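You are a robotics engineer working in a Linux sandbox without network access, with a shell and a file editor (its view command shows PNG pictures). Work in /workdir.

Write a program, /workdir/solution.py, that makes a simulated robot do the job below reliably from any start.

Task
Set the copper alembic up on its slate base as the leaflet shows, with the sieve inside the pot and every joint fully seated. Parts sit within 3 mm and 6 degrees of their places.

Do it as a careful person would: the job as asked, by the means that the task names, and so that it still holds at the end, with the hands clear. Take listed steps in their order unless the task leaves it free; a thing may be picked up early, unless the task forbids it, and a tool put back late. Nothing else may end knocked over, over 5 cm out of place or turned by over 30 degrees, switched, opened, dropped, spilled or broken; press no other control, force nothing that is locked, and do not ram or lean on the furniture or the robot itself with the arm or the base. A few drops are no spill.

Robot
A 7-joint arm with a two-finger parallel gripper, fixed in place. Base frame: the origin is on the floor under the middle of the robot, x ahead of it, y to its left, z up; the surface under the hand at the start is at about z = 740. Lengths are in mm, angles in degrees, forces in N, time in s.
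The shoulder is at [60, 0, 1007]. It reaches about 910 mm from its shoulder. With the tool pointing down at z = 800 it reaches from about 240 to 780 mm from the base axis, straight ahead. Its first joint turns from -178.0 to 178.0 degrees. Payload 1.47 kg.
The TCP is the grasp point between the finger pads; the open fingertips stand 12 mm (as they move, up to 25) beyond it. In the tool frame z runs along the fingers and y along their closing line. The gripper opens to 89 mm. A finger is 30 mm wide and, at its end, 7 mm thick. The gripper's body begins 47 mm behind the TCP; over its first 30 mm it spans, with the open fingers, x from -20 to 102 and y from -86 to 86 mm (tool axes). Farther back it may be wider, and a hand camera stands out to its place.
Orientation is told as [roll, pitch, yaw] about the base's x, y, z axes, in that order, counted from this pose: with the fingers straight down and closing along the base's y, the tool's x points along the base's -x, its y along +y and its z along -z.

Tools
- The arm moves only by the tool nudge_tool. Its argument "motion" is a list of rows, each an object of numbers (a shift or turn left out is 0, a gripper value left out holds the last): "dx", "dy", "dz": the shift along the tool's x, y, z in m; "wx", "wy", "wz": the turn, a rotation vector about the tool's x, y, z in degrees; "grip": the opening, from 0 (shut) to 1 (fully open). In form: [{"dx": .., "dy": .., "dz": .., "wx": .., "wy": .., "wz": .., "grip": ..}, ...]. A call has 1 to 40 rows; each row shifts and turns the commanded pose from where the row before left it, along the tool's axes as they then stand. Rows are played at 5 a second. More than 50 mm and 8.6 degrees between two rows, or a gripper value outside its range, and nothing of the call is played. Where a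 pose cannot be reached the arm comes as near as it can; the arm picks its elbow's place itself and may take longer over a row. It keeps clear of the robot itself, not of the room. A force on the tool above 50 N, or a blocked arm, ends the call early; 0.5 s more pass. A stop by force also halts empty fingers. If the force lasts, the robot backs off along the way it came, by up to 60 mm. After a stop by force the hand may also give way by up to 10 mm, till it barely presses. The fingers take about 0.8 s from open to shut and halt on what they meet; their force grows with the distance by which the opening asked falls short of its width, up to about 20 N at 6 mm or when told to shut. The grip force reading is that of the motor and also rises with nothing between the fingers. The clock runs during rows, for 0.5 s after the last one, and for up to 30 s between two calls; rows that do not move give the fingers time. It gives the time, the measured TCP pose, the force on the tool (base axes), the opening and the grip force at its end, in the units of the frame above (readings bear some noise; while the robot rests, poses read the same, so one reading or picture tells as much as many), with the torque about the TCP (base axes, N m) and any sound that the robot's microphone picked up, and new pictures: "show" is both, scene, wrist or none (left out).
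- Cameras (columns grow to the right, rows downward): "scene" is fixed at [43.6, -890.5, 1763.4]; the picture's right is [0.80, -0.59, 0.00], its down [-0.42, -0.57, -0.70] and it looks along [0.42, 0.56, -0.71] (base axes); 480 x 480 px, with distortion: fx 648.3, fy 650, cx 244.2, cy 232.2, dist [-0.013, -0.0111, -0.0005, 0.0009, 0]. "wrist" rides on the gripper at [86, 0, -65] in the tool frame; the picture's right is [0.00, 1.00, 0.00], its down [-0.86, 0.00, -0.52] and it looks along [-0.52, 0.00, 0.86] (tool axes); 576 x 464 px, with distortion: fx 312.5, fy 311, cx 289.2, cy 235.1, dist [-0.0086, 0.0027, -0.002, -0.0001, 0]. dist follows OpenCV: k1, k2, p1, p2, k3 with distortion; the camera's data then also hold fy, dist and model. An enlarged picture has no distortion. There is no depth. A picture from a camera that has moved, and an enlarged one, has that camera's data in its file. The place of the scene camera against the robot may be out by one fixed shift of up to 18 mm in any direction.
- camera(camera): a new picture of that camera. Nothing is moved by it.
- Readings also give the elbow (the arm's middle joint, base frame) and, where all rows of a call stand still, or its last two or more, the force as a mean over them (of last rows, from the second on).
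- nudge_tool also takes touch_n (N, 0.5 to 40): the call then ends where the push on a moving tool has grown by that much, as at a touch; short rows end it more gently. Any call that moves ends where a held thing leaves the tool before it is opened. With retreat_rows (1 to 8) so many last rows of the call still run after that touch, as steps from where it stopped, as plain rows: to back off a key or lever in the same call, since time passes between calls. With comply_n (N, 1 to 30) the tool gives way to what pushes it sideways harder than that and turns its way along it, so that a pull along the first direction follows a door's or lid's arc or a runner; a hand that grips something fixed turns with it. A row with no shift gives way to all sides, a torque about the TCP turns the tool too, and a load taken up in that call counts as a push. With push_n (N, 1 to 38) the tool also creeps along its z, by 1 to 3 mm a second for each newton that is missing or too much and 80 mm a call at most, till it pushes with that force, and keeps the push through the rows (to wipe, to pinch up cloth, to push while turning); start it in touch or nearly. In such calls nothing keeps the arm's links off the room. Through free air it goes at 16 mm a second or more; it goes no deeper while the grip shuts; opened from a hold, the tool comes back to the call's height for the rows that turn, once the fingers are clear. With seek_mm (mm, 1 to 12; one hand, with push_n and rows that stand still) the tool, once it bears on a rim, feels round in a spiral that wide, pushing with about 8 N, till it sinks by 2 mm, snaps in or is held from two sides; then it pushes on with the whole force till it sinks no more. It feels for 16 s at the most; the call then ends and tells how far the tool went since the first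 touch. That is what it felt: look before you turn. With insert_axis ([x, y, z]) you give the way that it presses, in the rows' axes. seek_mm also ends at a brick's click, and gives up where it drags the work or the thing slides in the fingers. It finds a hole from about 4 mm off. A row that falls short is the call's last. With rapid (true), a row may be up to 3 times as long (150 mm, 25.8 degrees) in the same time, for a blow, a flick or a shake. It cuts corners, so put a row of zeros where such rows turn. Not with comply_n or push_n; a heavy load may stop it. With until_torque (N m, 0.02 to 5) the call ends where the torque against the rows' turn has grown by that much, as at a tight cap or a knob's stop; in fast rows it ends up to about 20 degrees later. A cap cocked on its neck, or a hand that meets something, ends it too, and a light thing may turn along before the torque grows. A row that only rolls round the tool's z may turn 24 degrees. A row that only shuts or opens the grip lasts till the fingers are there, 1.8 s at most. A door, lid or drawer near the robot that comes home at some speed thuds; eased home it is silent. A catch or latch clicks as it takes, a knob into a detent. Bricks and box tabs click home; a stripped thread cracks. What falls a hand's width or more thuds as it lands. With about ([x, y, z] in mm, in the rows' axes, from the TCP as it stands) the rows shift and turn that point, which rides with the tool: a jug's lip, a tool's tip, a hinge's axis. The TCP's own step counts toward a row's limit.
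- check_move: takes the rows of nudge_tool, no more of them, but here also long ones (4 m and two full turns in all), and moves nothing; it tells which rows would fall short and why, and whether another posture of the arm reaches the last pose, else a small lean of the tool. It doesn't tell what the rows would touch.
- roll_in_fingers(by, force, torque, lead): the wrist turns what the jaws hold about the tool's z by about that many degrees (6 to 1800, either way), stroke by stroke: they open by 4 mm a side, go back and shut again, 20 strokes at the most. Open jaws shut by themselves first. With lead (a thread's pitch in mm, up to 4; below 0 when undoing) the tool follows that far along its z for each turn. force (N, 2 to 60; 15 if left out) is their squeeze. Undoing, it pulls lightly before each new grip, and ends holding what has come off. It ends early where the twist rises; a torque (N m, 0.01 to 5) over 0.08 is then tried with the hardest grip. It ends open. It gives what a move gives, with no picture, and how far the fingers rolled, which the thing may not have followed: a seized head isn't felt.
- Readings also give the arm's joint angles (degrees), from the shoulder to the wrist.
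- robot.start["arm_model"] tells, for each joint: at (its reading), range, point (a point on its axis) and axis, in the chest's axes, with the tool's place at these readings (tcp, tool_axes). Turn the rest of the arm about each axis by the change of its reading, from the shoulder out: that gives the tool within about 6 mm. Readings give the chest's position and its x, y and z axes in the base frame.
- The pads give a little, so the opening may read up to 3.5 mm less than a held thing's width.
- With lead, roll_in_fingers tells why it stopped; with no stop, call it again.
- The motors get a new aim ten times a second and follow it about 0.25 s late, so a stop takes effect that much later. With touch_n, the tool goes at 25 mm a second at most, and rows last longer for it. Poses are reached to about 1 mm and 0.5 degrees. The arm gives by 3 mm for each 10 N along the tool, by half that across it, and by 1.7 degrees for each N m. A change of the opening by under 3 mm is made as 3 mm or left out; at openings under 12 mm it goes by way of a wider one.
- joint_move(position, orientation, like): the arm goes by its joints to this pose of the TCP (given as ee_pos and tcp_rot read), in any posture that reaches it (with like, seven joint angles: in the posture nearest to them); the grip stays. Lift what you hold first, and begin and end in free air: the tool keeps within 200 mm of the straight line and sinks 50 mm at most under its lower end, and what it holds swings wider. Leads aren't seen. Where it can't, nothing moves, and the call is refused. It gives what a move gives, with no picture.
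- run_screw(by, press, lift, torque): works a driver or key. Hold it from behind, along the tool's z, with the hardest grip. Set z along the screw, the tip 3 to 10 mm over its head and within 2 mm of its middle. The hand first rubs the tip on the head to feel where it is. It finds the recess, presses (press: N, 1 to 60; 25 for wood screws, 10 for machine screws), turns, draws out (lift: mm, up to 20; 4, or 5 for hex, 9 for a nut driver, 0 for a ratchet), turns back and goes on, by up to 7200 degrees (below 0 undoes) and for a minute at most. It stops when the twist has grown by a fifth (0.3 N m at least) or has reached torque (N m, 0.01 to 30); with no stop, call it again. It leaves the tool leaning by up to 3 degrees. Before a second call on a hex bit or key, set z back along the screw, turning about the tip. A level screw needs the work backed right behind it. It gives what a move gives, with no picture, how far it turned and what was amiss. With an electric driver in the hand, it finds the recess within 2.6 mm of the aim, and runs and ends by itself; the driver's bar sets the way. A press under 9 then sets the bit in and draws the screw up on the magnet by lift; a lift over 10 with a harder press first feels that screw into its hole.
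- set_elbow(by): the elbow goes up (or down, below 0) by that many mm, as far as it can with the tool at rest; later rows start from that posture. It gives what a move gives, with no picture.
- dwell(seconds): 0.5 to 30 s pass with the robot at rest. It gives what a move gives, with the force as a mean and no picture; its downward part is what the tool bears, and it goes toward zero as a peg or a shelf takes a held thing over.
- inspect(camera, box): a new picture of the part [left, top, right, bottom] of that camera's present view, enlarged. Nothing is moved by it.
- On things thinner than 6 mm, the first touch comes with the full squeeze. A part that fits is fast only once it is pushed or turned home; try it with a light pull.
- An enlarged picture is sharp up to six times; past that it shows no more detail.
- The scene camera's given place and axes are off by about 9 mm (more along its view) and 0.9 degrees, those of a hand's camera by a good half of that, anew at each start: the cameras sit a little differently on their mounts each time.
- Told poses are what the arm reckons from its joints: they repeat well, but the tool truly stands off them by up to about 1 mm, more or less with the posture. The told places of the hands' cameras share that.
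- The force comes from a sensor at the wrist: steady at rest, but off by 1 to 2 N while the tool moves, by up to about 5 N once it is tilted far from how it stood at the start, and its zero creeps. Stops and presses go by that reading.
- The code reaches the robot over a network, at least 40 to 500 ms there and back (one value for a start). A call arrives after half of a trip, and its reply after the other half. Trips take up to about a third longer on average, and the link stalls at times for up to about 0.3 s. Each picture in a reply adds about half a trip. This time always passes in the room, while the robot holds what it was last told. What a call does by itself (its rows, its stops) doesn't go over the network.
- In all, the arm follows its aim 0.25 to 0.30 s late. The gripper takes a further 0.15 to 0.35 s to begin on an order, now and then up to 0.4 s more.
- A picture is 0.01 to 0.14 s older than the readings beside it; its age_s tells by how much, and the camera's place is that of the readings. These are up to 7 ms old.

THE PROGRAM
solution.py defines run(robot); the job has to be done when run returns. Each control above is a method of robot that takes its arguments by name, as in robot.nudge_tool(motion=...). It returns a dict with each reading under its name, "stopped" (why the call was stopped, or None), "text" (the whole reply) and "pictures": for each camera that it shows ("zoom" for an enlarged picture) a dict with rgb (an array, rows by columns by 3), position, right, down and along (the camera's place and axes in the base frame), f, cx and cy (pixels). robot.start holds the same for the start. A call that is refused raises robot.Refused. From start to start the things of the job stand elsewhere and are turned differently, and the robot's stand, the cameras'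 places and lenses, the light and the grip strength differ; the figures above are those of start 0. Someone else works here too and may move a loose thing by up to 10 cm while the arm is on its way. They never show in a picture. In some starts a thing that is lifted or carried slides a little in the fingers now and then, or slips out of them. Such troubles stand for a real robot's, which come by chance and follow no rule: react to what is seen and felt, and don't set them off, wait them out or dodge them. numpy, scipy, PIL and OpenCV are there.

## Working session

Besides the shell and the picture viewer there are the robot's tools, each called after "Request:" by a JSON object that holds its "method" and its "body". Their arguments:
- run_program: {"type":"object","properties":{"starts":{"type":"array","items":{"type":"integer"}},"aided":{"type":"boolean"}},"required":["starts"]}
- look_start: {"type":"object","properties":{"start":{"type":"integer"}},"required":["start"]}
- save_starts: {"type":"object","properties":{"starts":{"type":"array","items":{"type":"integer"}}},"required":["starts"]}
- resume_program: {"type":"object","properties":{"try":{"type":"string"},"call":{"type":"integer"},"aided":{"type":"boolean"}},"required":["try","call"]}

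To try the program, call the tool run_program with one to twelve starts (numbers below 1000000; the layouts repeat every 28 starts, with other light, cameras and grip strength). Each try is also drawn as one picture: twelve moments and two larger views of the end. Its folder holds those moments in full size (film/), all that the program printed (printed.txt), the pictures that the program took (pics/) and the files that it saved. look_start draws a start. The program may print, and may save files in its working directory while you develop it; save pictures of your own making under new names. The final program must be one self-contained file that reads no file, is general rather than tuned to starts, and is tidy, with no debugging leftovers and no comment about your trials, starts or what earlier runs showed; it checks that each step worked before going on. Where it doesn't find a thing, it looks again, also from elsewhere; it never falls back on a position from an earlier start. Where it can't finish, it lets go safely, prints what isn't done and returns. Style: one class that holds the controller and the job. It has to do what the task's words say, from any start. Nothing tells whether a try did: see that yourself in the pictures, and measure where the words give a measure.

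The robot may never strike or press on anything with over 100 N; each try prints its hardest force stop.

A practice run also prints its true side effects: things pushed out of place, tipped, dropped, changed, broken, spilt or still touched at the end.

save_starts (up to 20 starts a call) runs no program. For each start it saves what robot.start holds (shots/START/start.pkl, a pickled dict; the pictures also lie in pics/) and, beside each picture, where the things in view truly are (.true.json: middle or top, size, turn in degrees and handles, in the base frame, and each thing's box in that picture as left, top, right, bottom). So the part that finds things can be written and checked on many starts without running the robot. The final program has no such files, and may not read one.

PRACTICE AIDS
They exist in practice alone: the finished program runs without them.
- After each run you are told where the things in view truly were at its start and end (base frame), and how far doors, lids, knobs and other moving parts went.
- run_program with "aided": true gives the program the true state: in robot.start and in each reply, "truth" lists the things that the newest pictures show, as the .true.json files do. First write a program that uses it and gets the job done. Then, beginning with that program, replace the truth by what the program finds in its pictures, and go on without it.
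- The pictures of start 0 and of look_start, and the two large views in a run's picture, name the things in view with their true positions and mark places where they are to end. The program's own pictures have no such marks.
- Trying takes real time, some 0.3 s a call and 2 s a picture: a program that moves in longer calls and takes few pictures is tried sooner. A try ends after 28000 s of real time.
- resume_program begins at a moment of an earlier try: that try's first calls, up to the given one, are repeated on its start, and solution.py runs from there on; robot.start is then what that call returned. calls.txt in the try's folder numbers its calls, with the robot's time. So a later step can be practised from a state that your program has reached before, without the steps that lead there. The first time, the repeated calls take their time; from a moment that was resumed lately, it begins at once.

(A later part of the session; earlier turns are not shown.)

```bash
cd /workdir; ls; wc -l *.py; cat core.py
```

```text
cal.py
core.py
ex1.py
ex2.py
ex3.py
exlib.py
lay.py
mont.py
pics
prof.py
runs
shots
side.py
solution.py
start0
t1.py
t2.py
t3.py
t4.py
t5.py
tmp
vis.py
   38 cal.py
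  677 core.py
   18 ex1.py
   15 ex2.py
   47 ex3.py
   86 exlib.py
   18 lay.py
   16 mont.py
   44 prof.py
   29 side.py
  133 solution.py
    8 t1.py
   15 t2.py
   15 t3.py
   19 t4.py
   30 t5.py
   74 vis.py
 1282 total
"""Sets the copper alembic up on its slate base, in the order of the leaflet.

Every part is found by laying its known outline over pictures of the hand camera, whose mount is
first measured on the slate. Lengths are in mm, angles in degrees, poses are 4 x 4 matrices.
"""
import itertools
from types import SimpleNamespace as Record

import cv2
import numpy as np
from numpy.linalg import inv, norm
from scipy import ndimage
from scipy.interpolate import CubicSpline
from scipy.spatial.transform import Rotation

UP = np.array([0.0, 0.0, 1.0])
TOOL_DOWN = np.diag([-1.0, 1.0, -1.0, 1.0])
FULL_OPENING = 88.9
TABLE_HEIGHT = 740.0


# ---------------------------------------------------------------- geometry

def frame(place=(0, 0, 0), turn=(0, 0, 0)):
    """The pose with this origin and rotation vector."""
    pose = np.eye(4)
    pose[:3, :3] = Rotation.from_rotvec(np.array(turn, float), degrees=True).as_matrix()
    pose[:3, 3] = place
    return pose


def spin(angle):
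    return frame(turn=(0, 0, angle))


def raised(pose, height):
    return frame(UP * height) @ pose


def mapped(pose, points):
    return np.asarray(points, float) @ pose[:3, :3].T + pose[:3, 3]


def turn_of(pose):
    return Rotation.from_matrix(pose[..., :3, :3]).as_rotvec(degrees=True)


def bearing(vector):
    return np.degrees(np.arctan2(vector[..., 1], vector[..., 0]))


def lean(pose):
    return np.degrees(np.arccos(np.clip(pose[2, 2], -1, 1)))


def unit(vectors):
    return vectors / np.maximum(norm(vectors, axis=-1, keepdims=True), 1e-9)


def circle(radius, height, count=10, x=0.0):
    angle = np.arange(count) * 2 * np.pi / count
    return np.c_[x + radius * np.cos(angle), radius * np.sin(angle), np.full(count, height)]


def lattice(box, step):
    """Points that fill the box (x0, x1, y0, y1, z0, z1) at about this spacing."""
    axes = [np.linspace(a, b, int(np.ceil((b - a) / step)) + 1) for a, b in zip(box[::2], box[1::2])]
    return np.stack(np.meshgrid(*axes), -1).reshape(-1, 3)


def box_distance(points, box):
    beyond = np.maximum(np.array(box[::2]) - points, points - np.array(box[1::2]))
    return norm(np.maximum(beyond, 0), axis=-1) + np.minimum(beyond.max(-1), 0)


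# ---------------------------------------------------------------- shapes

def lathe(section, x=0.0):
    """A round body from its closed (radius, height) section: up the outside, down the inside."""
    corner = np.array(section, float)
    side = np.roll(corner, -1, 0) - corner
    normal = unit(np.c_[side[:, 1], -side[:, 0]])
    walls = [np.r_[a + d * (k + 0.5) / n, m]
             for a, d, m in zip(corner, side, normal) if abs(m[0]) > 0.3 and a[0] > 0
             for n in [round(norm(d) / 2)] for k in range(n)]
    solid = np.zeros((520, 200), np.uint8)
    cv2.fillPoly(solid, [np.round((corner + [0, 5]) * 64).astype(np.int32)], 1, shift=4)
    return Record(origin=np.array([x, 0, 0]), corner=corner, normal=normal,
                  walls=np.reshape(walls, (-1, 4)), solid=cv2.erode(solid, np.ones((5, 5), np.uint8)))


def rectangle(x0, x1, y0, y1, z):
    corners = [(x0, y0, z), (x1, y0, z), (x1, y1, z), (x0, y1, z)]
    return list(zip(corners, corners[1:] + corners[:1]))


def shape(lathes=(), tube=None, lines=(), boxes=(), colours=(), **facts):
    """A thing's model: round bodies, a bent tube, straight edges, blocks and coloured spots."""
    skin = [lattice(box, 8) for box in boxes]
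    for body in lathes:
        rings = np.r_[body.corner, body.walls[::3, :2]]
        skin += [circle(r, z, max(3, int(r)), body.origin[0]) for r, z in rings]
    if tube:
        skin += [tube[0][::2] + tube[1] * offset for offset in np.r_[np.eye(3), -np.eye(3)]]
    skin = np.vstack(skin)
    skin = skin[np.unique(np.round(skin / 5), axis=0, return_index=True)[1]]
    bounds = np.c_[skin.min(0), skin.max(0)].ravel()
    return Record(lathes=lathes, tube=tube, lines=np.array(lines, float), colours=colours, skin=skin,
                  bounds=bounds, middle=(bounds[::2] + bounds[1::2]) / 2, height=bounds[5], **facts)


def lathe_outline(body, eye):
    """Points and tangents of the creases and silhouettes that face the eye."""
    points, tangents = [], []
    for (r, z), after, before in zip(body.corner, body.normal, np.roll(body.normal, 1, 0)):
        if r > 0:
            ring = circle(r, z, int(np.clip(4 * r, 24, 96)))
            out = ring[:, :2] / r
            reach = out @ eye[:2] - r
            front = [n[0] * reach + n[1] * (eye[2] - z) > 0 for n in (before, after)]
            keep = (front[0] != front[1]) | (front[0] & (before @ after < 0.8))
            points.append(ring[keep])
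            tangents.append(np.c_[-out[:, 1], out[:, 0], 0 * reach][keep])
    r, z, nr, nz = body.walls.T
    cosine = (nr * r + nz * (z - eye[2])) / (nr * max(norm(eye[:2]), 1e-6))
    keep = np.abs(cosine) < 0.95
    for side in (1, -1):
        angle = np.arctan2(eye[1], eye[0]) + side * np.arccos(cosine[keep])
        out = np.c_[np.cos(angle), np.sin(angle)]
        points.append(np.c_[r[keep, None] * out, z[keep]])
        tangents.append(np.c_[-nz[keep, None] * out, nr[keep]])
    return np.vstack(points), np.vstack(tangents)


def hidden(model, points, eye):
    """Which of the points the model hides from the eye."""
    ray = unit(eye - points)
    found = np.zeros(len(points), bool)
    for body in model.lathes:
        path = (points - body.origin)[:, None] + ray[:, None] * np.arange(0.5, 120, 0.9)[:, None]
        column = np.minimum(np.hypot(path[..., 0], path[..., 1]) * 4 + 0.5, 199).astype(int)
        row = np.clip((path[..., 2] + 5) * 4 + 0.5, 0, 519).astype(int)
        found |= body.solid[row, column].any(1)
    if model.tube:
        offset = model.tube[0] - points[:, None]
        ahead = np.einsum("ijk,ik->ij", offset, ray)
        found |= ((ahead > -1) & ((offset ** 2).sum(2) - ahead ** 2 < (0.85 * model.tube[1]) ** 2)).any(1)
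    for box in model.boxes if hasattr(model, "boxes") else ():
        pass
    return found


def outline(model, eye):
    """Points and tangents of all the edges of a model that the eye sees, in the model's frame."""
    pieces = []
    for body in model.lathes:
        points, tangents = lathe_outline(body, eye - body.origin)
        pieces.append((points + body.origin, tangents))
    if model.tube:
        line, radius = model.tube
        along = unit(np.gradient(line, axis=0))
        across = unit(np.cross(along, eye - line))
        pieces += [(line + side * radius * across, along) for side in (1, -1)]
    for a, b in model.lines:
        share = np.linspace(0.05, 0.95, int(norm(b - a) / 4))[:, None]
        pieces.append((a + share * (b - a), unit(b - a) + 0 * share))
    points, tangents = (np.vstack(column) for column in zip(*pieces))
    keep = ~hidden(model, points, eye)
    return points[keep], tangents[keep]


def coil_line():
    turns = np.arange(0, 5.5, 0.022)
    radius = 20 * np.clip(np.minimum(turns, 5.5 - turns) / 0.6, 0, 1)
    angle = 2 * np.pi * turns
    return np.c_[radius * np.cos(angle), radius * np.sin(angle), 34 + 10 * turns]


def neck_line():
    knots = np.array([(-58, 68), (-45, 75), (-25, 79), (-5, 76), (15, 69), (35, 58), (50, 44), (60, 28), (65, 14)])
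    length = np.r_[0, np.cumsum(norm(np.diff(knots, axis=0), axis=1))]
    x, z = CubicSpline(length, knots)(np.arange(0, length[-1], 1.5)).T
    return np.c_[x, 0 * x, z]


def ring(inner, outer, x):
    return lathe([(inner, 14), (outer, 14), (outer, 20), (inner, 20)], x)


HEAT, COOL = -65.0, 65.0

# The slate's frame: x from the HEAT ring to the COOL ring, y away from the labels, z = 0 on the table.
FIXTURES = {
    "slate": shape(
        [ring(17.7, 25.8, HEAT), ring(15.7, 23.8, COOL)], lines=rectangle(-120, 120, -55, 55, 13.8),
        boxes=[(-120, 120, -55, 55, 14, 14)],
        colours=[("red", lattice((-80, -50, -48, -40, 14, 14), 15)),
                 ("blue", lattice((50, 80, -48, -40, 14, 14), 15)),
                 ("brass", np.r_[circle(22, 22, 6, HEAT), circle(20, 22, 6, COOL)])]),
    "rest": shape(
        lines=rectangle(-85, 85, -65, 45, 30), boxes=[(-85, 85, -65, 45, 30, 30), (-85, -45, 0, 40, 30, 72)]),
    "leaflet": shape(
        lines=rectangle(-210, 210, 0, 328, 0), boxes=[(-210, 210, 0, 328, 0, 0)]),
}

# grip: where the fingertips' middle goes; width: the part's width there; on: what bears it;
# seat: its origin in the slate's frame once it is home; depth: how far its joint is slid in.
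PARTS = {
    "burner": shape(
        [lathe([(0, 0), (16, 0), (17, 1), (17, 19.5), (14, 23.5), (8, 25), (8, 30.6), (2, 33.5), (2, 36.6), (0, 36.6)])],
        colours=[("blue", circle(12, 15)), ("brass", circle(5, 31.5, 6))],
        grip=(0, 0, 10.5), width=34, on=["slate"], seat=(HEAT, 0, 14), depth=8),
    "receiver": shape(
        [lathe([(0, 0), (14, 0), (15, 1), (15, 24), (10, 32), (10, 38.5), (11, 39), (11, 40), (8.5, 40),
                (8.5, 32), (13.5, 23.5), (13.5, 2), (0, 2)])],
        colours=[("brass", circle(7, 12))],
        grip=(0, 0, 11), width=30, on=["slate"], seat=(COOL, 0, 14), depth=8),
    "stove": shape(
        [lathe([(26.5, 0), (29.5, 0), (29.5, 10), (26.5, 10)]),
         lathe([(20.7, 44), (29.5, 44), (29.5, 52), (22.7, 52), (20.7, 50)])],
        colours=[("dark", circle(25.5, 51, 16))],
        grip=(0, 0, 32), width=59, on=["slate"], seat=(HEAT, 0, 14), depth=37),
    "stand": shape(
        [lathe([(24.5, 0), (27.5, 0), (27.5, 10), (24.5, 10)]),
         lathe([(19.7, 58), (27.5, 58), (27.5, 66), (21.7, 66), (19.7, 64)])],
        colours=[("brass", circle(24, 65, 16))],
        grip=(0, 0, 46), width=55, on=["slate"], seat=(COOL, 0, 14), depth=40),
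    "pot": shape(
        [lathe([(0, 0), (20, 0), (20, 6), (27, 7), (33, 11.5), (38.5, 18.5), (40.6, 26), (40.3, 31), (39, 36.5),
                (36, 42), (31, 47.5), (24, 52.3), (24, 66), (24.5, 68), (22.7, 68), (21.2, 66.5), (21.2, 50), (0, 50)])],
        colours=[("copper", np.r_[circle(36, 40), circle(28, 49)])],
        grip=(0, 0, 54), width=48.5, on=["stove"], seat=(HEAT, 0, 60), depth=6),
    "bucket": shape(
        [lathe([(4.2, 0), (19, 0), (19, 6), (29.3, 6), (29.3, 70), (29.7, 72), (27.3, 72), (27.3, 9), (7.3, 9),
                (4.2, 6)])],
        colours=[("copper", np.r_[circle(25, 68), circle(15, 50)])],
        grip=(0, 0, 44), width=59, on=["stand"], seat=(COOL, 0, 74), depth=6),
    "sieve": shape(
        [lathe([(0, 0), (20.5, 0), (20.5, 2), (2.5, 2), (2.5, 20), (7, 20), (7, 31), (6, 32), (0, 32)])],
        colours=[("dotted", circle(14, 2))],
        grip=(0, 0, 21), width=14, on=["pot"], seat=(HEAT, 0, 110), depth=18),
    "coil": shape(
        [lathe([(0, 0), (2.5, 0), (3.5, 2), (3.5, 26), (11, 26), (11, 29.5), (0, 29.5)]),
         lathe([(0, 93), (6, 93), (10, 98), (10, 112), (7.5, 112), (6, 110.5), (6, 101), (0, 101)])],
        tube=(coil_line(), 3.0),
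        colours=[("copper", lattice((-12, 12, -12, 12, 45, 80), 24)),
                 ("brass", lattice((-3, 3, -3, 3, 101, 109), 8)), ("brass", lattice((0, 0, 0, 0, 6, 28), 7))],
        grip=(0, 0, 99), width=20, on=["bucket"], seat=(COOL, 0, 57), depth=89),
    "column": shape(
        [lathe([(18, 0), (20.5, 0), (20.5, 10), (24, 10), (24, 44), (24.4, 46), (22.7, 46), (21.2, 44.5),
                (21.2, 12), (18, 12)])],
        colours=[("copper", circle(22, 43, 16))],
        grip=(0, 0, 20), width=48.5, on=["pot"], seat=(HEAT, 0, 118), depth=25),
    "dome": shape(
        [lathe([(0, 0), (20.5, 0), (20.5, 10), (24, 10), (27, 14), (29, 19), (29.3, 23), (28, 27.7), (24.5, 32.5),
                (18.5, 37), (12, 41), (8.7, 45), (8.7, 58), (7.2, 58), (5.7, 56.3), (5.7, 30), (0, 30)])],
        colours=[("copper", np.r_[circle(25, 31), circle(15, 39)])],
        grip=(0, 0, 45.5), width=17.4, on=["column"], seat=(HEAT, 0, 154), depth=10),
    "neck": shape(
        [lathe([(0, 43), (5, 43), (5, 52), (8.5, 52), (8.5, 57), (7.5, 57), (7.5, 85), (4.7, 85), (3.2, 83.5),
                (3.2, 60), (0, 60)], HEAT),
         lathe([(0, 0), (5, 0), (5, 9), (8.5, 9), (8.5, 14), (0, 14)], COOL)],
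        tube=(neck_line(), 5.5), colours=[("copper", neck_line()[::8])],
        grip=(0, 0, 60), width=11, on=["dome", "coil"], seat=(0, 0, 160), depth=9),
    "thermometer": shape(
        [lathe([(0, 0), (1.5, 0), (2.5, 2), (2.5, 19), (6, 19), (6, 23), (16, 23), (17, 24), (17, 33), (16, 34),
                (0, 34)])],
        colours=[("pale", circle(9, 34))],
        grip=(0, 0, 19), width=34, on=["neck"], seat=(HEAT, 0, 226), depth=19),
}
MODELS = {**FIXTURES, **PARTS}
NECK_IN_REST = frame((0, 20, 21))
COIL_LYING = frame((0, 0, 23), (0, 90, 0)) @ frame((0, 0, -56))


def fingertip(opening):
    """How far the fingertips stand beyond the TCP: they swing on links."""
    return np.sqrt(55 ** 2 - (opening / 2 - 9) ** 2) - 30


def hand_boxes(opening):
    """The hand in the tool frame: the two fingers first, then knuckles, body and camera."""
    tip, half = fingertip(opening), opening / 2
    links = [(half, half + 8, tip - 14, tip), (half, half + 15, tip - 42, tip - 14),
             (half - 2, half + 28, tip - 62, tip - 42), (half - 2, max(half + 42, 62), -82, tip - 60)]
    fingers = [(-15, 15, *sorted((side * a, side * b)), c, d) for a, b, c, d in links for side in (1, -1)]
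    return fingers + [(-24, 24, -56, 56, -80, -47), (-38, 38, -56, 56, -150, -80), (68, 104, -18, 18, -90, -47),
                      (30, 80, -8, 8, -130, -75), (-64, -30, -20, 20, -125, -75)]


# ---------------------------------------------------------------- pictures

def camera_frame(picture):
    pose = frame(picture["position"])
    axes = np.array([picture["right"], picture["down"], picture["along"]]).T
    pose[:3, :3] = Rotation.from_matrix(axes).as_matrix()
    return pose


def pixels(view, local):
    return view.centre + view.focal * local[..., :2] / np.maximum(local[..., 2:], 1.0)


def read_at(image, where):
    """The image's values at these pixels, zero outside."""
    column, row = np.round(np.moveaxis(where, -1, 0)).astype(int)
    inside = (column >= 0) & (row >= 0) & (column < image.shape[1]) & (row < image.shape[0])
    return image[row * inside, column * inside] * inside


def edge_profiles(view, where, normals, offsets):
    """How strong an edge runs across each normal, at these offsets along it (0 to 1)."""
    def sample(shift):
        spots = where[:, None] + normals[:, None] * (offsets + shift)[:, None]
        return cv2.remap(view.image, spots.astype(np.float32), None, cv2.INTER_LINEAR,
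                         borderMode=cv2.BORDER_REPLICATE)
    step = norm(sample(0.75) - sample(-0.75), axis=2)
< truncated lines 359-460 >
...(*self.forward(angles)):
            local = mapped(inv(tool), cloud)
            local = local[norm(local, axis=1) < 260]
            gaps = [box_distance(local, box).min(initial=200) for box in boxes]
            gaps.append(2 * (mapped(tool, corners)[:, 2].min() - self.table))
            if laden:
                load = PARTS[self.held]
                gaps.append(box_distance(mapped(inv(self.in_hand), local), load.bounds).min(initial=200))
                gaps.append(mapped(tool @ self.in_hand, load.skin)[:, 2].min() - self.table)
            flange, wrist = mapped(tool, [(0, 0, -150), (0, 0, -250)])
            bulge = point[5] - 70 * axis[5]
            for a, b, radius in ((flange, wrist, 42), (wrist, point[5], 45), (point[5] + 20 * axis[5], bulge, 45),
                                 (bulge, (point[5] + point[3]) / 2 - 40 * axis[5], 48), (point[5], point[3], 55)):
                share = np.clip((cloud - a) @ (b - a) / ((b - a) @ (b - a)), 0, 1)
                gaps.append(min(norm(cloud - a - share[:, None] * (b - a), axis=1).min(), min(a[2], b[2]) - self.table) - radius)
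            room.append(min(gaps))
        return np.array(room)

    def choose(self, options, opening, cloud, laden=False, wanted=30):
        """The best of the options (cost, tool poses, tag) by its cost, reach and room, or None."""
        cost = np.array([option[0] for option in options], float)
        stages, able = [], True
        for poses in zip(*(option[1] for option in options)):
            angles, reached = self.postures(poses, stages[-1] if stages else None)
            stages.append(angles)
            able = able & reached
        stages = np.stack(stages, 1)
        cost += (np.abs(stages[:, 0] - self.angles) @ [0, 0, 0, 0, 0, 0, 0.02]
                 + (np.abs(stages) @ [0, 0, 0.1, 0, 0.04, 0, 0]).max(1)
                 + (np.maximum(np.abs(stages[..., 6]) - 135, 0) * 0.2
                    + np.maximum(45 - stages[..., 3], 0) * 0.6
                    + np.maximum(15 - np.abs(stages[..., 5]), 0) * 0.4).max(1))
        best = None
        for index in np.argsort(cost):
            if able[index] and (best is None or cost[index] < best.cost):
                room = self.clearances(stages[index], opening, cloud, laden).min()
                total = cost[index] + 0.08 * max(wanted - room, 0) ** 2
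                if room > 2 and (best is None or total < best.cost):
                    best = Record(cost=total, poses=options[index][1], tag=options[index][2],
                                  angles=stages[index], room=room)
        return best

    # ------------------------------------------------------------ moving

    def note(self, reply):
        self.tool = frame(reply["ee_pos"]) @ frame(
            turn=Rotation.from_euler("xyz", reply["tcp_rot"], degrees=True).as_rotvec(degrees=True)) @ TOOL_DOWN
        self.angles, self.force = np.array(reply["joint angles"]), np.array(reply["force"])
        self.opening, self.stopped = reply["grip_width"], reply["stopped"]

    def play(self, poses, **options):
        """Takes the tool through the poses, a row each. False if that ended early."""
        for first in range(0, len(poses), 40):
            rows = []
            for pose in poses[first:first + 40]:
                step = inv(self.aim) @ pose
                rows.append(dict(zip(("dx", "dy", "dz", "wx", "wy", "wz"),
                                     np.r_[step[:3, 3] / 1000, turn_of(step)].tolist())))
                self.aim = pose
            self.note(self.robot.nudge_tool(motion=rows, **options))
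            lag = inv(self.aim) @ self.tool
            if self.stopped or norm(lag[:3, 3]) > 5 or norm(turn_of(lag)) > 2:
                self.aim = self.tool
                return False
        return True

    def slide(self, goal, pace=15.0, **options):
        """A straight move at that many mm a row."""
        step = inv(self.aim) @ goal
        count = int(max(norm(step[:3, 3]) / pace, norm(turn_of(step)) / 4) + 1)
        shares = np.arange(1, count + 1) / count
        if "touch_n" not in options:
            shares = np.r_[shares[0] / 3, shares[:-1], 1 - 0.3 / count, 1, 1]
        return self.play([self.aim @ frame(step[:3, 3] * s, turn_of(step) * s) for s in shares], **options)

    def settle(self, goal):
        """Corrects the aim until the tool reads the goal."""
        for _ in range(3):
            miss = inv(self.tool) @ goal
            if norm(miss[:3, 3]) < 0.7 and norm(turn_of(miss)) < 0.4:
                return
            self.play([self.aim @ frame(0.7 * miss[:3, 3], 0.7 * turn_of(miss))] * 2)
            self.aim = goal

    def grip(self, opening):
        self.note(self.robot.nudge_tool(motion=[{"grip": float(np.clip(opening / FULL_OPENING, 0, 1))}]))
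        self.note(self.robot.dwell(seconds=0.5))

    def route(self, target):
        """Postures from here to the target: straight if there is room, else over the things."""
        cloud, laden = self.obstacles(), self.held is not None
        ends = np.array([self.angles, target])
        needed = min(30, 0.8 * self.clearances(ends, self.opening, cloud, laden).min())
        best = (-np.inf, ends)
        for rise in (0, 50, 100, 150, 200, 260, 320):
            corners = [ends[0]]
            tools = self.forward(ends)[0]
            level = tools[:, 2, 3].min() + rise
            for tool, angles in zip(tools, ends):
                if tool[2, 3] < level - 1:
                    inward = unit((self.pivots[0] - tool[:3, 3]) * [1, 1, 0])
                    lifted = [frame(inward * pull + UP * (level - tool[2, 3])) @ tool for pull in (0, 30, 60, 100, 150, -50)]
                    found, reached = self.postures(lifted, angles)
                    corners += list(found[reached][:1])
            corners = np.array(corners + [ends[1]])
            path = np.vstack([np.linspace(a, b, int(np.abs(b - a)[:6].max() / 2.5 + abs(b - a)[6] / 15) + 2)
                              for a, b in zip(corners, corners[1:])])
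            room = self.clearances(path, self.opening, cloud, laden).min()
            if room > best[0]:
                best = room, corners
            if room >= needed:
                break
        return best

    def travel(self, goal, target):
        """Brings the tool to the goal and the arm into the target posture, clear of everything."""
        room, corners = self.route(target)
        if room < 1:
            return False
        for a, b in zip(corners, corners[1:]):
            probe = self.forward(np.linspace(a, b, 21))[0]
            steps = inv(probe[:-1]) @ probe[1:]
            count = int(max(norm(steps[:, :3, 3], axis=1).max() / 1.4, norm(turn_of(steps), axis=1).max() / 0.26)) + 3
            shares = np.r_[0, np.cumsum(np.minimum(np.minimum(np.arange(count), np.arange(count)[::-1]) + 1, 3))]
            shares = shares[1:] / shares[-1]
            poses = self.forward(a + shares[:, None] * (b - a))[0]
            if not self.sweep(poses) and (self.stopped or not self.swing(poses[-1], b)):
                return False
        if np.abs(self.angles - target).max() > 15 and not self.swing(goal, target):
            return False
        return self.slide(goal)

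    def sweep(self, poses):
        for first in range(0, len(poses), 40):
            rows = []
            for pose in poses[first:first + 40]:
                step = inv(self.aim) @ pose
                rows.append(dict(zip(("dx", "dy", "dz", "wx", "wy", "wz"),
                                     np.r_[step[:3, 3] / 1000, turn_of(step)].tolist())))
                self.aim = pose
            self.note(self.robot.nudge_tool(motion=rows))
            lag = inv(self.aim) @ self.tool
            if self.stopped or norm(lag[:3, 3]) > 12 or norm(turn_of(lag)) > 4:
                self.aim = self.tool
                return False
        return True

    def swing(self, goal, target):
        """Goes to the goal by the joints."""
        orientation = Rotation.from_matrix((goal @ TOOL_DOWN)[:3, :3]).as_euler("xyz", degrees=True)
        try:
            self.note(self.robot.joint_move(position=goal[:3, 3].tolist(), orientation=orientation.tolist(),
                                            like=target.tolist()))
        except self.robot.Refused:
            return False
        self.aim = self.tool if self.stopped else goal
        return not self.stopped

    # ------------------------------------------------------------ seeing

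    def snap(self, points=None, margin=8.0):
        """A picture by the hand camera, enlarged round the points if some are given."""
        low, high = np.zeros(2), self.lens.size
        if points is not None:
            local = mapped(inv(self.tool @ self.mount @ self.skew), points)
            spots = pixels(self.lens, local)
            half = np.ptp(spots, axis=0) / 2 + margin * self.lens.focal / local[:, 2].mean()
            half = self.lens.size / 2 * np.clip((2 * half / self.lens.size).max(), 0.2, 1)
            middle = np.clip((spots.min(0) + spots.max(0)) / 2, half, self.lens.size - half)
            low, high = middle - half, middle + half
        box = [int(round(value)) for value in (*low, *high)]
        picture = self.robot.inspect(camera="wrist", box=box)["pictures"]["zoom"]
        view = Record(told=camera_frame(picture), focal=picture["f"], centre=np.array([picture["cx"], picture["cy"]]),
                      image=cv2.GaussianBlur(np.log(picture["rgb"].astype(np.float32) + 25), (0, 0), 1.0))
        view.clear = np.pad(np.ones(np.array(view.image.shape[:2]) - 8, np.uint8), 4)
        for box in hand_boxes(self.opening)[:6]:
            corners = pixels(view, mapped(inv(self.mount @ self.skew), lattice(box, 1e3)))
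            cv2.fillConvexPoly(view.clear, cv2.convexHull(corners.astype(np.int32)), 0)
        view.load = self.held and (self.held, self.tool @ self.in_hand)
        return view

    def vantage(self, point, distance, options):
        """Aims the camera at the point; options are (cost, tool orientation) pairs."""
        sight = mapped(self.mount @ self.skew, (0, -0.1 * distance, distance))
        plan = self.choose([(cost, [frame(point) @ turn @ frame(-sight)], None) for cost, turn in options],
                           self.opening, self.obstacles(), self.held is not None, wanted=45)
        return plan is not None and self.travel(plan.poses[0], plan.angles[0])

    def look_down(self, point, distance):
        """A whole picture of the point from as nearly straight above as the arm allows."""
        options = []
        for yaw, pitch in itertools.product(range(0, 360, 20), (-15, 0, 13, 26, 40, 55)):
            options.append((0.5 * abs(pitch - 26), spin(yaw) @ frame(turn=(0, pitch, 0)) @ TOOL_DOWN))
        return [self.snap()] if self.vantage(point, distance, options) else []

    def edges_in(self, name, pose, view):
        """The edges of a thing that show in a view: places, pixels, normals and the image's pull on them."""
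        camera = view.told @ self.skew
        points, tangents = outline(MODELS[name], mapped(inv(pose), camera[:3, 3]))
        points, tangents = mapped(pose, points), tangents @ pose[:3, :3].T
        keep = read_at(view.clear, pixels(view, mapped(inv(camera), points))) > 0
        for other, place in [*self.places.items(), *([view.load] if view.load else [])]:
            if other != name and other in PARTS and norm(place[:3, 3] - pose[:3, 3]) < 200:
                keep[keep] = ~hidden(PARTS[other], mapped(inv(place), points[keep]), mapped(inv(place), camera[:3, 3]))
        points, tangents = points[keep], tangents[keep]
        local = mapped(inv(camera), points)
        where = pixels(view, local)
        along = unit(pixels(view, mapped(inv(camera), points + 0.1 * tangents)) - where)
        normals = np.c_[along[:, 1], -along[:, 0]]
        slope = np.c_[normals, -(normals * local[:, :2]).sum(1) / local[:, 2]] * view.focal / local[:, 2:]
        return points, where, normals, slope @ camera[:3, :3].T

    def fit(self, name, pose, views, slack, about=None, reach=4.0, mount_slack=(0,) * 6):
        """Moves a pose till the thing's edges lie on the pictures' edges; gives it and how well they do.

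        slack tells how far the pose may be out, as shifts and turns in the frame `about`; mount_slack
        tells the same of the camera's mount, which is then corrected too.
        """
        about = frame(pose[:3, 3]) if about is None else about
        spread = np.r_[slack, mount_slack].astype(float)
        free, total = spread > 0, np.zeros(12)
        offsets = np.linspace(-2, 2, 41)
        support = 0.0
        for level in (1, 0.5, 0.25, 0.12, 0, 0):
            rows, strength = [], []
            for view in views:
                points, where, normals, slope = self.edges_in(name, pose, view)
                if len(points) < 10:
                    continue
                width = max(level * reach * norm(slope, axis=1).mean(), 2.0)
                blocks = []
                for sign, hinge in ((1, about), (-1, view.told @ self.skew)):
                    pull = sign * slope @ hinge[:3, :3] / width
                    blocks += [pull, np.radians(np.cross(mapped(inv(hinge), points), pull))]
                rows.append(np.hstack(blocks)[:, free])
                fine = int(width / 8) + 1
                profile = edge_profiles(view, where, normals, np.linspace(-2, 2, 40 * fine + 1) * width)
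                strength.append(ndimage.maximum_filter1d(profile, fine, axis=1)[:, ::fine])
            if not rows:
                return pose, 0.0
            rows, strength = np.vstack(rows), np.vstack(strength)
            prior, drift = np.diag(spread[free] ** -2.0), total[free]
            scatter = np.linalg.cholesky(inv(rows.T @ rows / len(rows) * 2 * free.sum() + prior))
            guesses = np.r_[np.zeros((1, free.sum())), self.random.normal(size=(1500 if level else 0, free.sum())) @ scatter.T]
            cells = np.clip(guesses @ rows.T * 10 + 20.5, 0, 40).astype(int)
            merit = ndimage.gaussian_filter1d(strength, 1.0, axis=1)[np.arange(len(rows)), cells].mean(1)
            change = guesses[np.argmax(merit - 0.004 * (((guesses + drift) / spread[free]) ** 2).sum(1))]
            for _ in range(12):
                share = strength ** 2 * np.exp(-0.5 * ((offsets - (rows @ change)[:, None]) / (0.25 if level else 0.5)) ** 2)
                mass = share.sum(1) + 1e-9
                weighted = rows.T * (mass / (mass + 1.0)) * 0.5
                change = np.linalg.solve(weighted @ rows + prior, weighted @ (share @ offsets / mass) - prior @ drift)
            step = np.zeros(12)
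            step[free] = change
            total += step
            move = about @ frame(step[:3], step[3:6]) @ inv(about)
            pose, about, self.skew = move @ pose, move @ about, self.skew @ frame(step[6:9], step[9:])
            support = strength[:, 15:26].max(1).mean()
        return pose, support
```

```bash
cd /workdir; cat exlib.py; cat lay.py; cat mont.py
```

```text
import numpy as np, pickle, time
from scipy.spatial.transform import Rotation as Rot
R0=np.diag([-1.,1.,-1.])
def rpy2R(r): return Rot.from_euler('xyz',r,degrees=True).as_matrix()@R0
def R2rpy(R): return Rot.from_matrix(R@R0).as_euler('xyz',degrees=True)
def toolR(yaw,pitch=0,roll=0): return rpy2R([roll,pitch,yaw])
CAM=np.array([86.,0,-65]); CAMZ=np.array([-0.518,0,0.8554])
class Ex:
    def __init__(s,robot):
        s.r=robot; s.log=[]; s.take(robot.start); s.truth={t['name']:t for t in robot.start.get('truth',[])}
    def take(s,r):
        if 'ee_pos' in r:
            s.last=r; s.p=np.array(r['ee_pos']); s.R=rpy2R(r['tcp_rot'])
        if r.get('pictures'):
            for k,p in r['pictures'].items():
                s.log.append(dict(kind=k,pic=p,p=s.p.copy(),R=s.R.copy(),q=s.last['joint angles'],w=s.last['grip_width'],truth=r.get('truth'),tag=getattr(s,'tag','')))
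        return r
    def rows(s,p,R,step=40,grip=None):
        d=np.array(p)-s.p; w=Rot.from_matrix(s.R.T@R).as_rotvec(degrees=True)
        n=int(max(1,np.ceil(np.linalg.norm(d)/step),np.ceil(np.linalg.norm(w)/8)))
        rows=[];Rc=s.R
        for i in range(n):
            l=Rc.T@d/n/1000
            row=dict(dx=l[0],dy=l[1],dz=l[2],wx=w[0]/n,wy=w[1]/n,wz=w[2]/n)
            if grip is not None: row['grip']=grip
            rows.append({k:float(v) for k,v in row.items()}); Rc=Rc@Rot.from_rotvec(w/n,degrees=True).as_matrix()
        return rows
    def move(s,p,R=None,step=40,grip=None,show=None,**kw):
        R=s.R if R is None else R
        rows=s.rows(p,R,step,grip)
        for i in range(0,len(rows),40):
            if show: kw['show']=show
            r=s.take(s.r.nudge_tool(motion=rows[i:i+40],**kw))
        print('move',np.round(p,1),'err',np.round(s.p-p,1),np.round(Rot.from_matrix(R.T@s.R).as_rotvec(degrees=True),2),'q',r['joint angles'],'F',r['force'],r['stopped'])
        return r
    def grip(s,g,**kw):
        r=s.take(s.r.nudge_tool(motion=[dict(grip=g)],**kw)); print('grip',g,r['grip_width'],r['grasp_force'],r['force'],r['ee_pos']); return r
    def cam(s,c='wrist'): return s.take(s.r.camera(camera=c))['pictures'][c]
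    def zoom(s,X,rad,c='wrist'):
        k=s.r.start['pictures'][c] if not hasattr(s,'st') else s.st[c]
        if c=='wrist':
            Rc=s.R@np.array([[0,1,0],[-0.8554,0,-0.518],CAMZ]).T; pc=s.p+s.R@CAM
        else: Rc=np.array([k['right'],k['down'],k['along']]).T; pc=k['position']
        x=Rc.T@(np.array(X)-pc); u=k['cx']+k['f']*x[0]/x[2]; v=k['cy']+k['f']*x[1]/x[2]
        H,W=k['rgb'].shape[:2]; h=max(k['f']*rad/x[2],H/12); w=h*W/H
        u=np.clip(u,w,W-w); v=np.clip(v,h,H-h)
        return s.take(s.r.inspect(camera=c,box=[int(u-w),int(v-h),int(u+w),int(v+h)]))['pictures']['zoom']
    def look(s,X,dist,yaw,pitch=0):
        R=toolR(yaw,pitch); p=np.array(X)-R@(CAM+CAMZ*dist)
        return p,R
    def save(s,name='log.pkl'): pickle.dump(s.log,open(name,'wb'))
class Kin:
    def __init__(s,start):
        m=start['arm_model']; A=np.array(start['chest axes']).T; c=np.array(start['chest position'])
        s.at=np.array(m['at']); s.lim=np.array(m['range']); s.pt=np.array(m['point'])@A.T+c; ax=np.array(m['axis'])@A.T
        s.ax=ax/np.linalg.norm(ax,axis=1)[:,None]; s.tcp=A@m['tcp']+c; s.R=A@np.array(m['tool_axes']).T
    def fk(s,q):
        R=np.eye(3);t=np.zeros(3);P=[];Z=[]
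        for i in range(7):
            P.append(R@s.pt[i]+t); Z.append(R@s.ax[i])
            Ri=Rot.from_rotvec(s.ax[i]*(q[i]-s.at[i]),degrees=True).as_matrix()
            t=t+R@(s.pt[i]-Ri@s.pt[i]); R=R@Ri
        return R@s.tcp+t,R@s.R,np.array(P),np.array(Z)
    def ik(s,p,R,q0,pull=None,n=60):
        q=np.array(q0,float)
        for it in range(n):
            x,Rq,P,Z=s.fk(q); e=np.r_[(p-x)/300,Rot.from_matrix(R@Rq.T).as_rotvec()]
            J=np.r_[np.cross(Z,x-P).T/300,Z.T]; Ji=J.T@np.linalg.inv(J@J.T+1e-4*np.eye(6))
            d=np.degrees(Ji@e)
            if pull is not None and it<n-8: d+=0.5*(np.eye(7)-Ji@J)@pull(q)
            d*=min(1,20/max(1e-9,np.abs(d).max())); q=np.clip(q+d,s.lim[:,0],s.lim[:,1])
        x,Rq,P,Z=s.fk(q)
        return q,np.linalg.norm(p-x)+3*np.linalg.norm(Rot.from_matrix(R@Rq.T).as_rotvec(degrees=True))
    def up(s,p,R):
        az=np.degrees(np.arctan2(p[1],p[0]-60)); best=None
        for q7 in (0,120,-120):
            q,e=s.ik(np.array(p,float),R,[az,10,0,110,0,100,q7],lambda q:np.array([0,0,-q[2],0,0,0,0]))
            if best is None or e<best[1]-0.1: best=(q,e)
        return best
def jm(e,p,R,like=None):
    if like is None:
        like,err=e.k.up(p,R)
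        if err>1: print('unreachable',p,err); return False
    try: r=e.take(e.r.joint_move(position=[float(v) for v in p],orientation=[float(v) for v in R2rpy(R)],like=[float(v) for v in like]))
    except e.r.Refused as x: print('refused',p,x); return False
    print('jm',np.round(p),'like',np.round(like),'got',r['joint angles'],'t',r['time'],'err',np.round(e.p-p,1),r['stopped']); return True
import json,pickle,numpy as np
names=['slate alembic base','spirit burner','glass receiver','black stove','brass stand','copper pot','plant sieve','copper column','onion dome','cooling bucket','cooling coil','dial thermometer']
for s in range(31):
    T={}
    for c in ('scene','wrist'):
        for t in json.load(open(f'shots/{s}/pics/000_{c}.true.json'))['things']: T[t['name']]=t
    b=T['swan neck']; a=np.radians(b['yaw']); R=np.array([[np.cos(a),-np.sin(a)],[np.sin(a),np.cos(a)]])
    d=pickle.load(open(f'shots/{s}/start.pkl','rb'))
    o=np.array(b['centre'][:2])-R@[250,55]
    rb=R.T@(-o)
    out=f"{s:2d} o {o.round()} y{b['yaw']:.0f} z{b['foot_top_z'][0]-21:.0f} rob {rb.round()} sh {d['chest position'][2]:.0f} |"
    for n in names:
        if n not in T: out+=f' {n.split()[-1][:4]} ---';continue
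        t=T[n]; p=R.T@(np.array(t['centre'][:2])-o)
        out+=f" {n.split()[-1][:4]} {p[0]:.0f},{p[1]:.0f}"
        z=t['foot_top_z'][0]-b['foot_top_z'][0]+21
        if t['tilt'] or z : out+=f"(t{t['tilt']} z{z:.0f} y{(t['yaw']-b['yaw']+180)%360-180:.0f})"
    print(out)
import sys, cv2, numpy as np
def mont(files, out, cols=2, scale=1.0, label=True):
    ims=[]
    for f in files:
        im=cv2.imread(f) if isinstance(f,str) else f
        im=cv2.resize(im,None,fx=scale,fy=scale,interpolation=cv2.INTER_AREA if scale<1 else cv2.INTER_CUBIC)
        if label and isinstance(f,str): cv2.putText(im,'/'.join(f.split('/')[-3:]).replace('pics/','')[-28:],(2,12),0,0.4,(0,255,255),1)
        ims.append(im)
    h=max(i.shape[0] for i in ims); w=max(i.shape[1] for i in ims)
    rows=(len(ims)+cols-1)//cols
    M=np.zeros((rows*h,cols*w,3),np.uint8)
    for k,i in enumerate(ims):
        M[k//cols*h:k//cols*h+i.shape[0],k%cols*w:k%cols*w+i.shape[1]]=i
    cv2.imwrite(out,M)
if __name__=='__main__':
    mont(sys.argv[4:],sys.argv[1],int(sys.argv[2]),float(sys.argv[3]))
```

```bash
cd /workdir; sed -n 352,466p core.py
```

```text
        self.zero_angles, self.zero_tool = np.array(arm["at"]), self.tool
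        self.limits = np.array(arm["range"]) + [12, -12]
        self.limits[3] = 28, 165
        lens = start["pictures"]["wrist"]
        self.lens = Record(focal=lens["f"], centre=np.array([lens["cx"], lens["cy"]]),
                           size=np.array(lens["rgb"].shape[1::-1]))
        self.mount = inv(self.tool) @ camera_frame(lens)
        self.skew = np.eye(4)
        self.table = TABLE_HEIGHT
        self.table_colour = None
        self.places = {}
        self.done = []
        self.held = self.in_hand = None
        self.random = np.random.default_rng(0)

    # ------------------------------------------------------------ arm model

    def forward(self, angles):
        """Tool poses, joint points and joint axes for rows of joint angles."""
        link = np.tile(np.eye(4), (len(angles), 1, 1))
        points, axes = [], []
        for pivot, axle, change in zip(self.pivots, self.axles, (angles - self.zero_angles).T):
            points.append(link[:, :3, :3] @ pivot + link[:, :3, 3])
            axes.append(link[:, :3, :3] @ axle)
            joint = np.tile(np.eye(4), (len(angles), 1, 1))
            joint[:, :3, :3] = Rotation.from_rotvec(np.outer(change, axle), degrees=True).as_matrix()
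            joint[:, :3, 3] = pivot - joint[:, :3, :3] @ pivot
            link = link @ joint
        return link @ self.zero_tool, np.stack(points, 1), np.stack(axes, 1)

    def postures(self, goals, near=None):
        """Joint angles for tool poses, elbow up or near the given ones, and which poses they reach."""
        goals = np.array(goals)
        if near is None:
            angles = np.tile([0.0, 20, 0, 100, 0, 50, 0], (len(goals), 1))
            angles[:, 0] = bearing(goals[:, :3, 3] - 150 * goals[:, :3, 2] - self.pivots[0])
            angles[:, 6] = (angles[:, 0] - bearing(goals[:, :3, 1]) + 90) % 360 - 180
        else:
            angles = np.broadcast_to(near, (len(goals), 7))
        low, high = self.limits.T
        for step in range(32):
            angles = np.clip(angles, low, high)
            tool, points, axes = self.forward(angles)
            miss = np.c_[(goals - tool)[:, :3, 3] / 5, turn_of(goals @ tool.transpose(0, 2, 1) * np.pad(np.ones((3, 3)), (0, 1))
                                                              if False else goals[:, :3, :3] @ tool[:, :3, :3].transpose(0, 2, 1))]
            jacobian = np.concatenate([np.radians(np.cross(axes, tool[:, None, :3, 3] - points)) / 5, axes], 2)
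            pull = -0.4 * angles * [0, 0, 1, 0, 0.3, 0, 0] * (near is None and step < 22)
            free = np.ones_like(angles)
            for _ in range(2):
                part = jacobian * free[..., None]
                rest = miss - np.einsum("nj,njk->nk", pull, part)
                push = np.linalg.solve(part.transpose(0, 2, 1) @ part + 1e-3 * np.eye(6), rest[..., None])
                change = pull * free + (part @ push)[..., 0]
                free = free * ~(((angles <= low) & (change < 0)) | ((angles >= high) & (change > 0)))
            angles = angles + change / np.maximum(1, np.abs(change).max(1, keepdims=True) / 25)
        apart = norm(points[:, 5, :2] - self.pivots[0, :2], axis=1)
        return angles, (norm(miss, axis=1) < 0.15) & (apart > 190) & (points[:, 3, 2] > self.pivots[0, 2] + 40)

    def obstacles(self, but=()):
        clouds = [mapped(pose, MODELS[name].skin) for name, pose in self.places.items() if name not in but]
        return np.vstack(clouds + [self.clutter if hasattr(self, "clutter") else np.zeros((1, 3))])

    def clearances(self, angles, opening, cloud, laden=False):
        """For each posture, the room round the hand, the arm and, if laden, the part in the hand."""
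        boxes = hand_boxes(opening)
        corners = np.vstack([lattice(box, 1e3) for box in boxes[2:]])
        room = []
        for tool, point, axis in zip(*self.forward(angles)):
            local = mapped(inv(tool), cloud)
            local = local[norm(local, axis=1) < 260]
            gaps = [box_distance(local, box).min(initial=200) for box in boxes]
            gaps.append(2 * (mapped(tool, corners)[:, 2].min() - self.table))
            if laden:
                load = PARTS[self.held]
                gaps.append(box_distance(mapped(inv(self.in_hand), local), load.bounds).min(initial=200))
                gaps.append(mapped(tool @ self.in_hand, load.skin)[:, 2].min() - self.table)
            flange, wrist = mapped(tool, [(0, 0, -150), (0, 0, -250)])
            bulge = point[5] - 70 * axis[5]
            for a, b, radius in ((flange, wrist, 42), (wrist, point[5], 45), (point[5] + 20 * axis[5], bulge, 45),
                                 (bulge, (point[5] + point[3]) / 2 - 40 * axis[5], 48), (point[5], point[3], 55)):
                share = np.clip((cloud - a) @ (b - a) / ((b - a) @ (b - a)), 0, 1)
                gaps.append(min(norm(cloud - a - share[:, None] * (b - a), axis=1).min(), min(a[2], b[2]) - self.table) - radius)
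            room.append(min(gaps))
        return np.array(room)

    def choose(self, options, opening, cloud, laden=False, wanted=30):
        """The best of the options (cost, tool poses, tag) by its cost, reach and room, or None."""
        cost = np.array([option[0] for option in options], float)
        stages, able = [], True
        for poses in zip(*(option[1] for option in options)):
            angles, reached = self.postures(poses, stages[-1] if stages else None)
            stages.append(angles)
            able = able & reached
        stages = np.stack(stages, 1)
        cost += (np.abs(stages[:, 0] - self.angles) @ [0, 0, 0, 0, 0, 0, 0.02]
                 + (np.abs(stages) @ [0, 0, 0.1, 0, 0.04, 0, 0]).max(1)
                 + (np.maximum(np.abs(stages[..., 6]) - 135, 0) * 0.2
                    + np.maximum(45 - stages[..., 3], 0) * 0.6
                    + np.maximum(15 - np.abs(stages[..., 5]), 0) * 0.4).max(1))
        best = None
        for index in np.argsort(cost):
            if able[index] and (best is None or cost[index] < best.cost):
                room = self.clearances(stages[index], opening, cloud, laden).min()
                total = cost[index] + 0.08 * max(wanted - room, 0) ** 2
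                if room > 2 and (best is None or total < best.cost):
                    best = Record(cost=total, poses=options[index][1], tag=options[index][2],
                                  angles=stages[index], room=room)
        return best

    # ------------------------------------------------------------ moving

    def note(self, reply):
        self.tool = frame(reply["ee_pos"]) @ frame(
            turn=Rotation.from_euler("xyz", reply["tcp_rot"], degrees=True).as_rotvec(degrees=True)) @ TOOL_DOWN
        self.angles, self.force = np.array(reply["joint angles"]), np.array(reply["force"])
```

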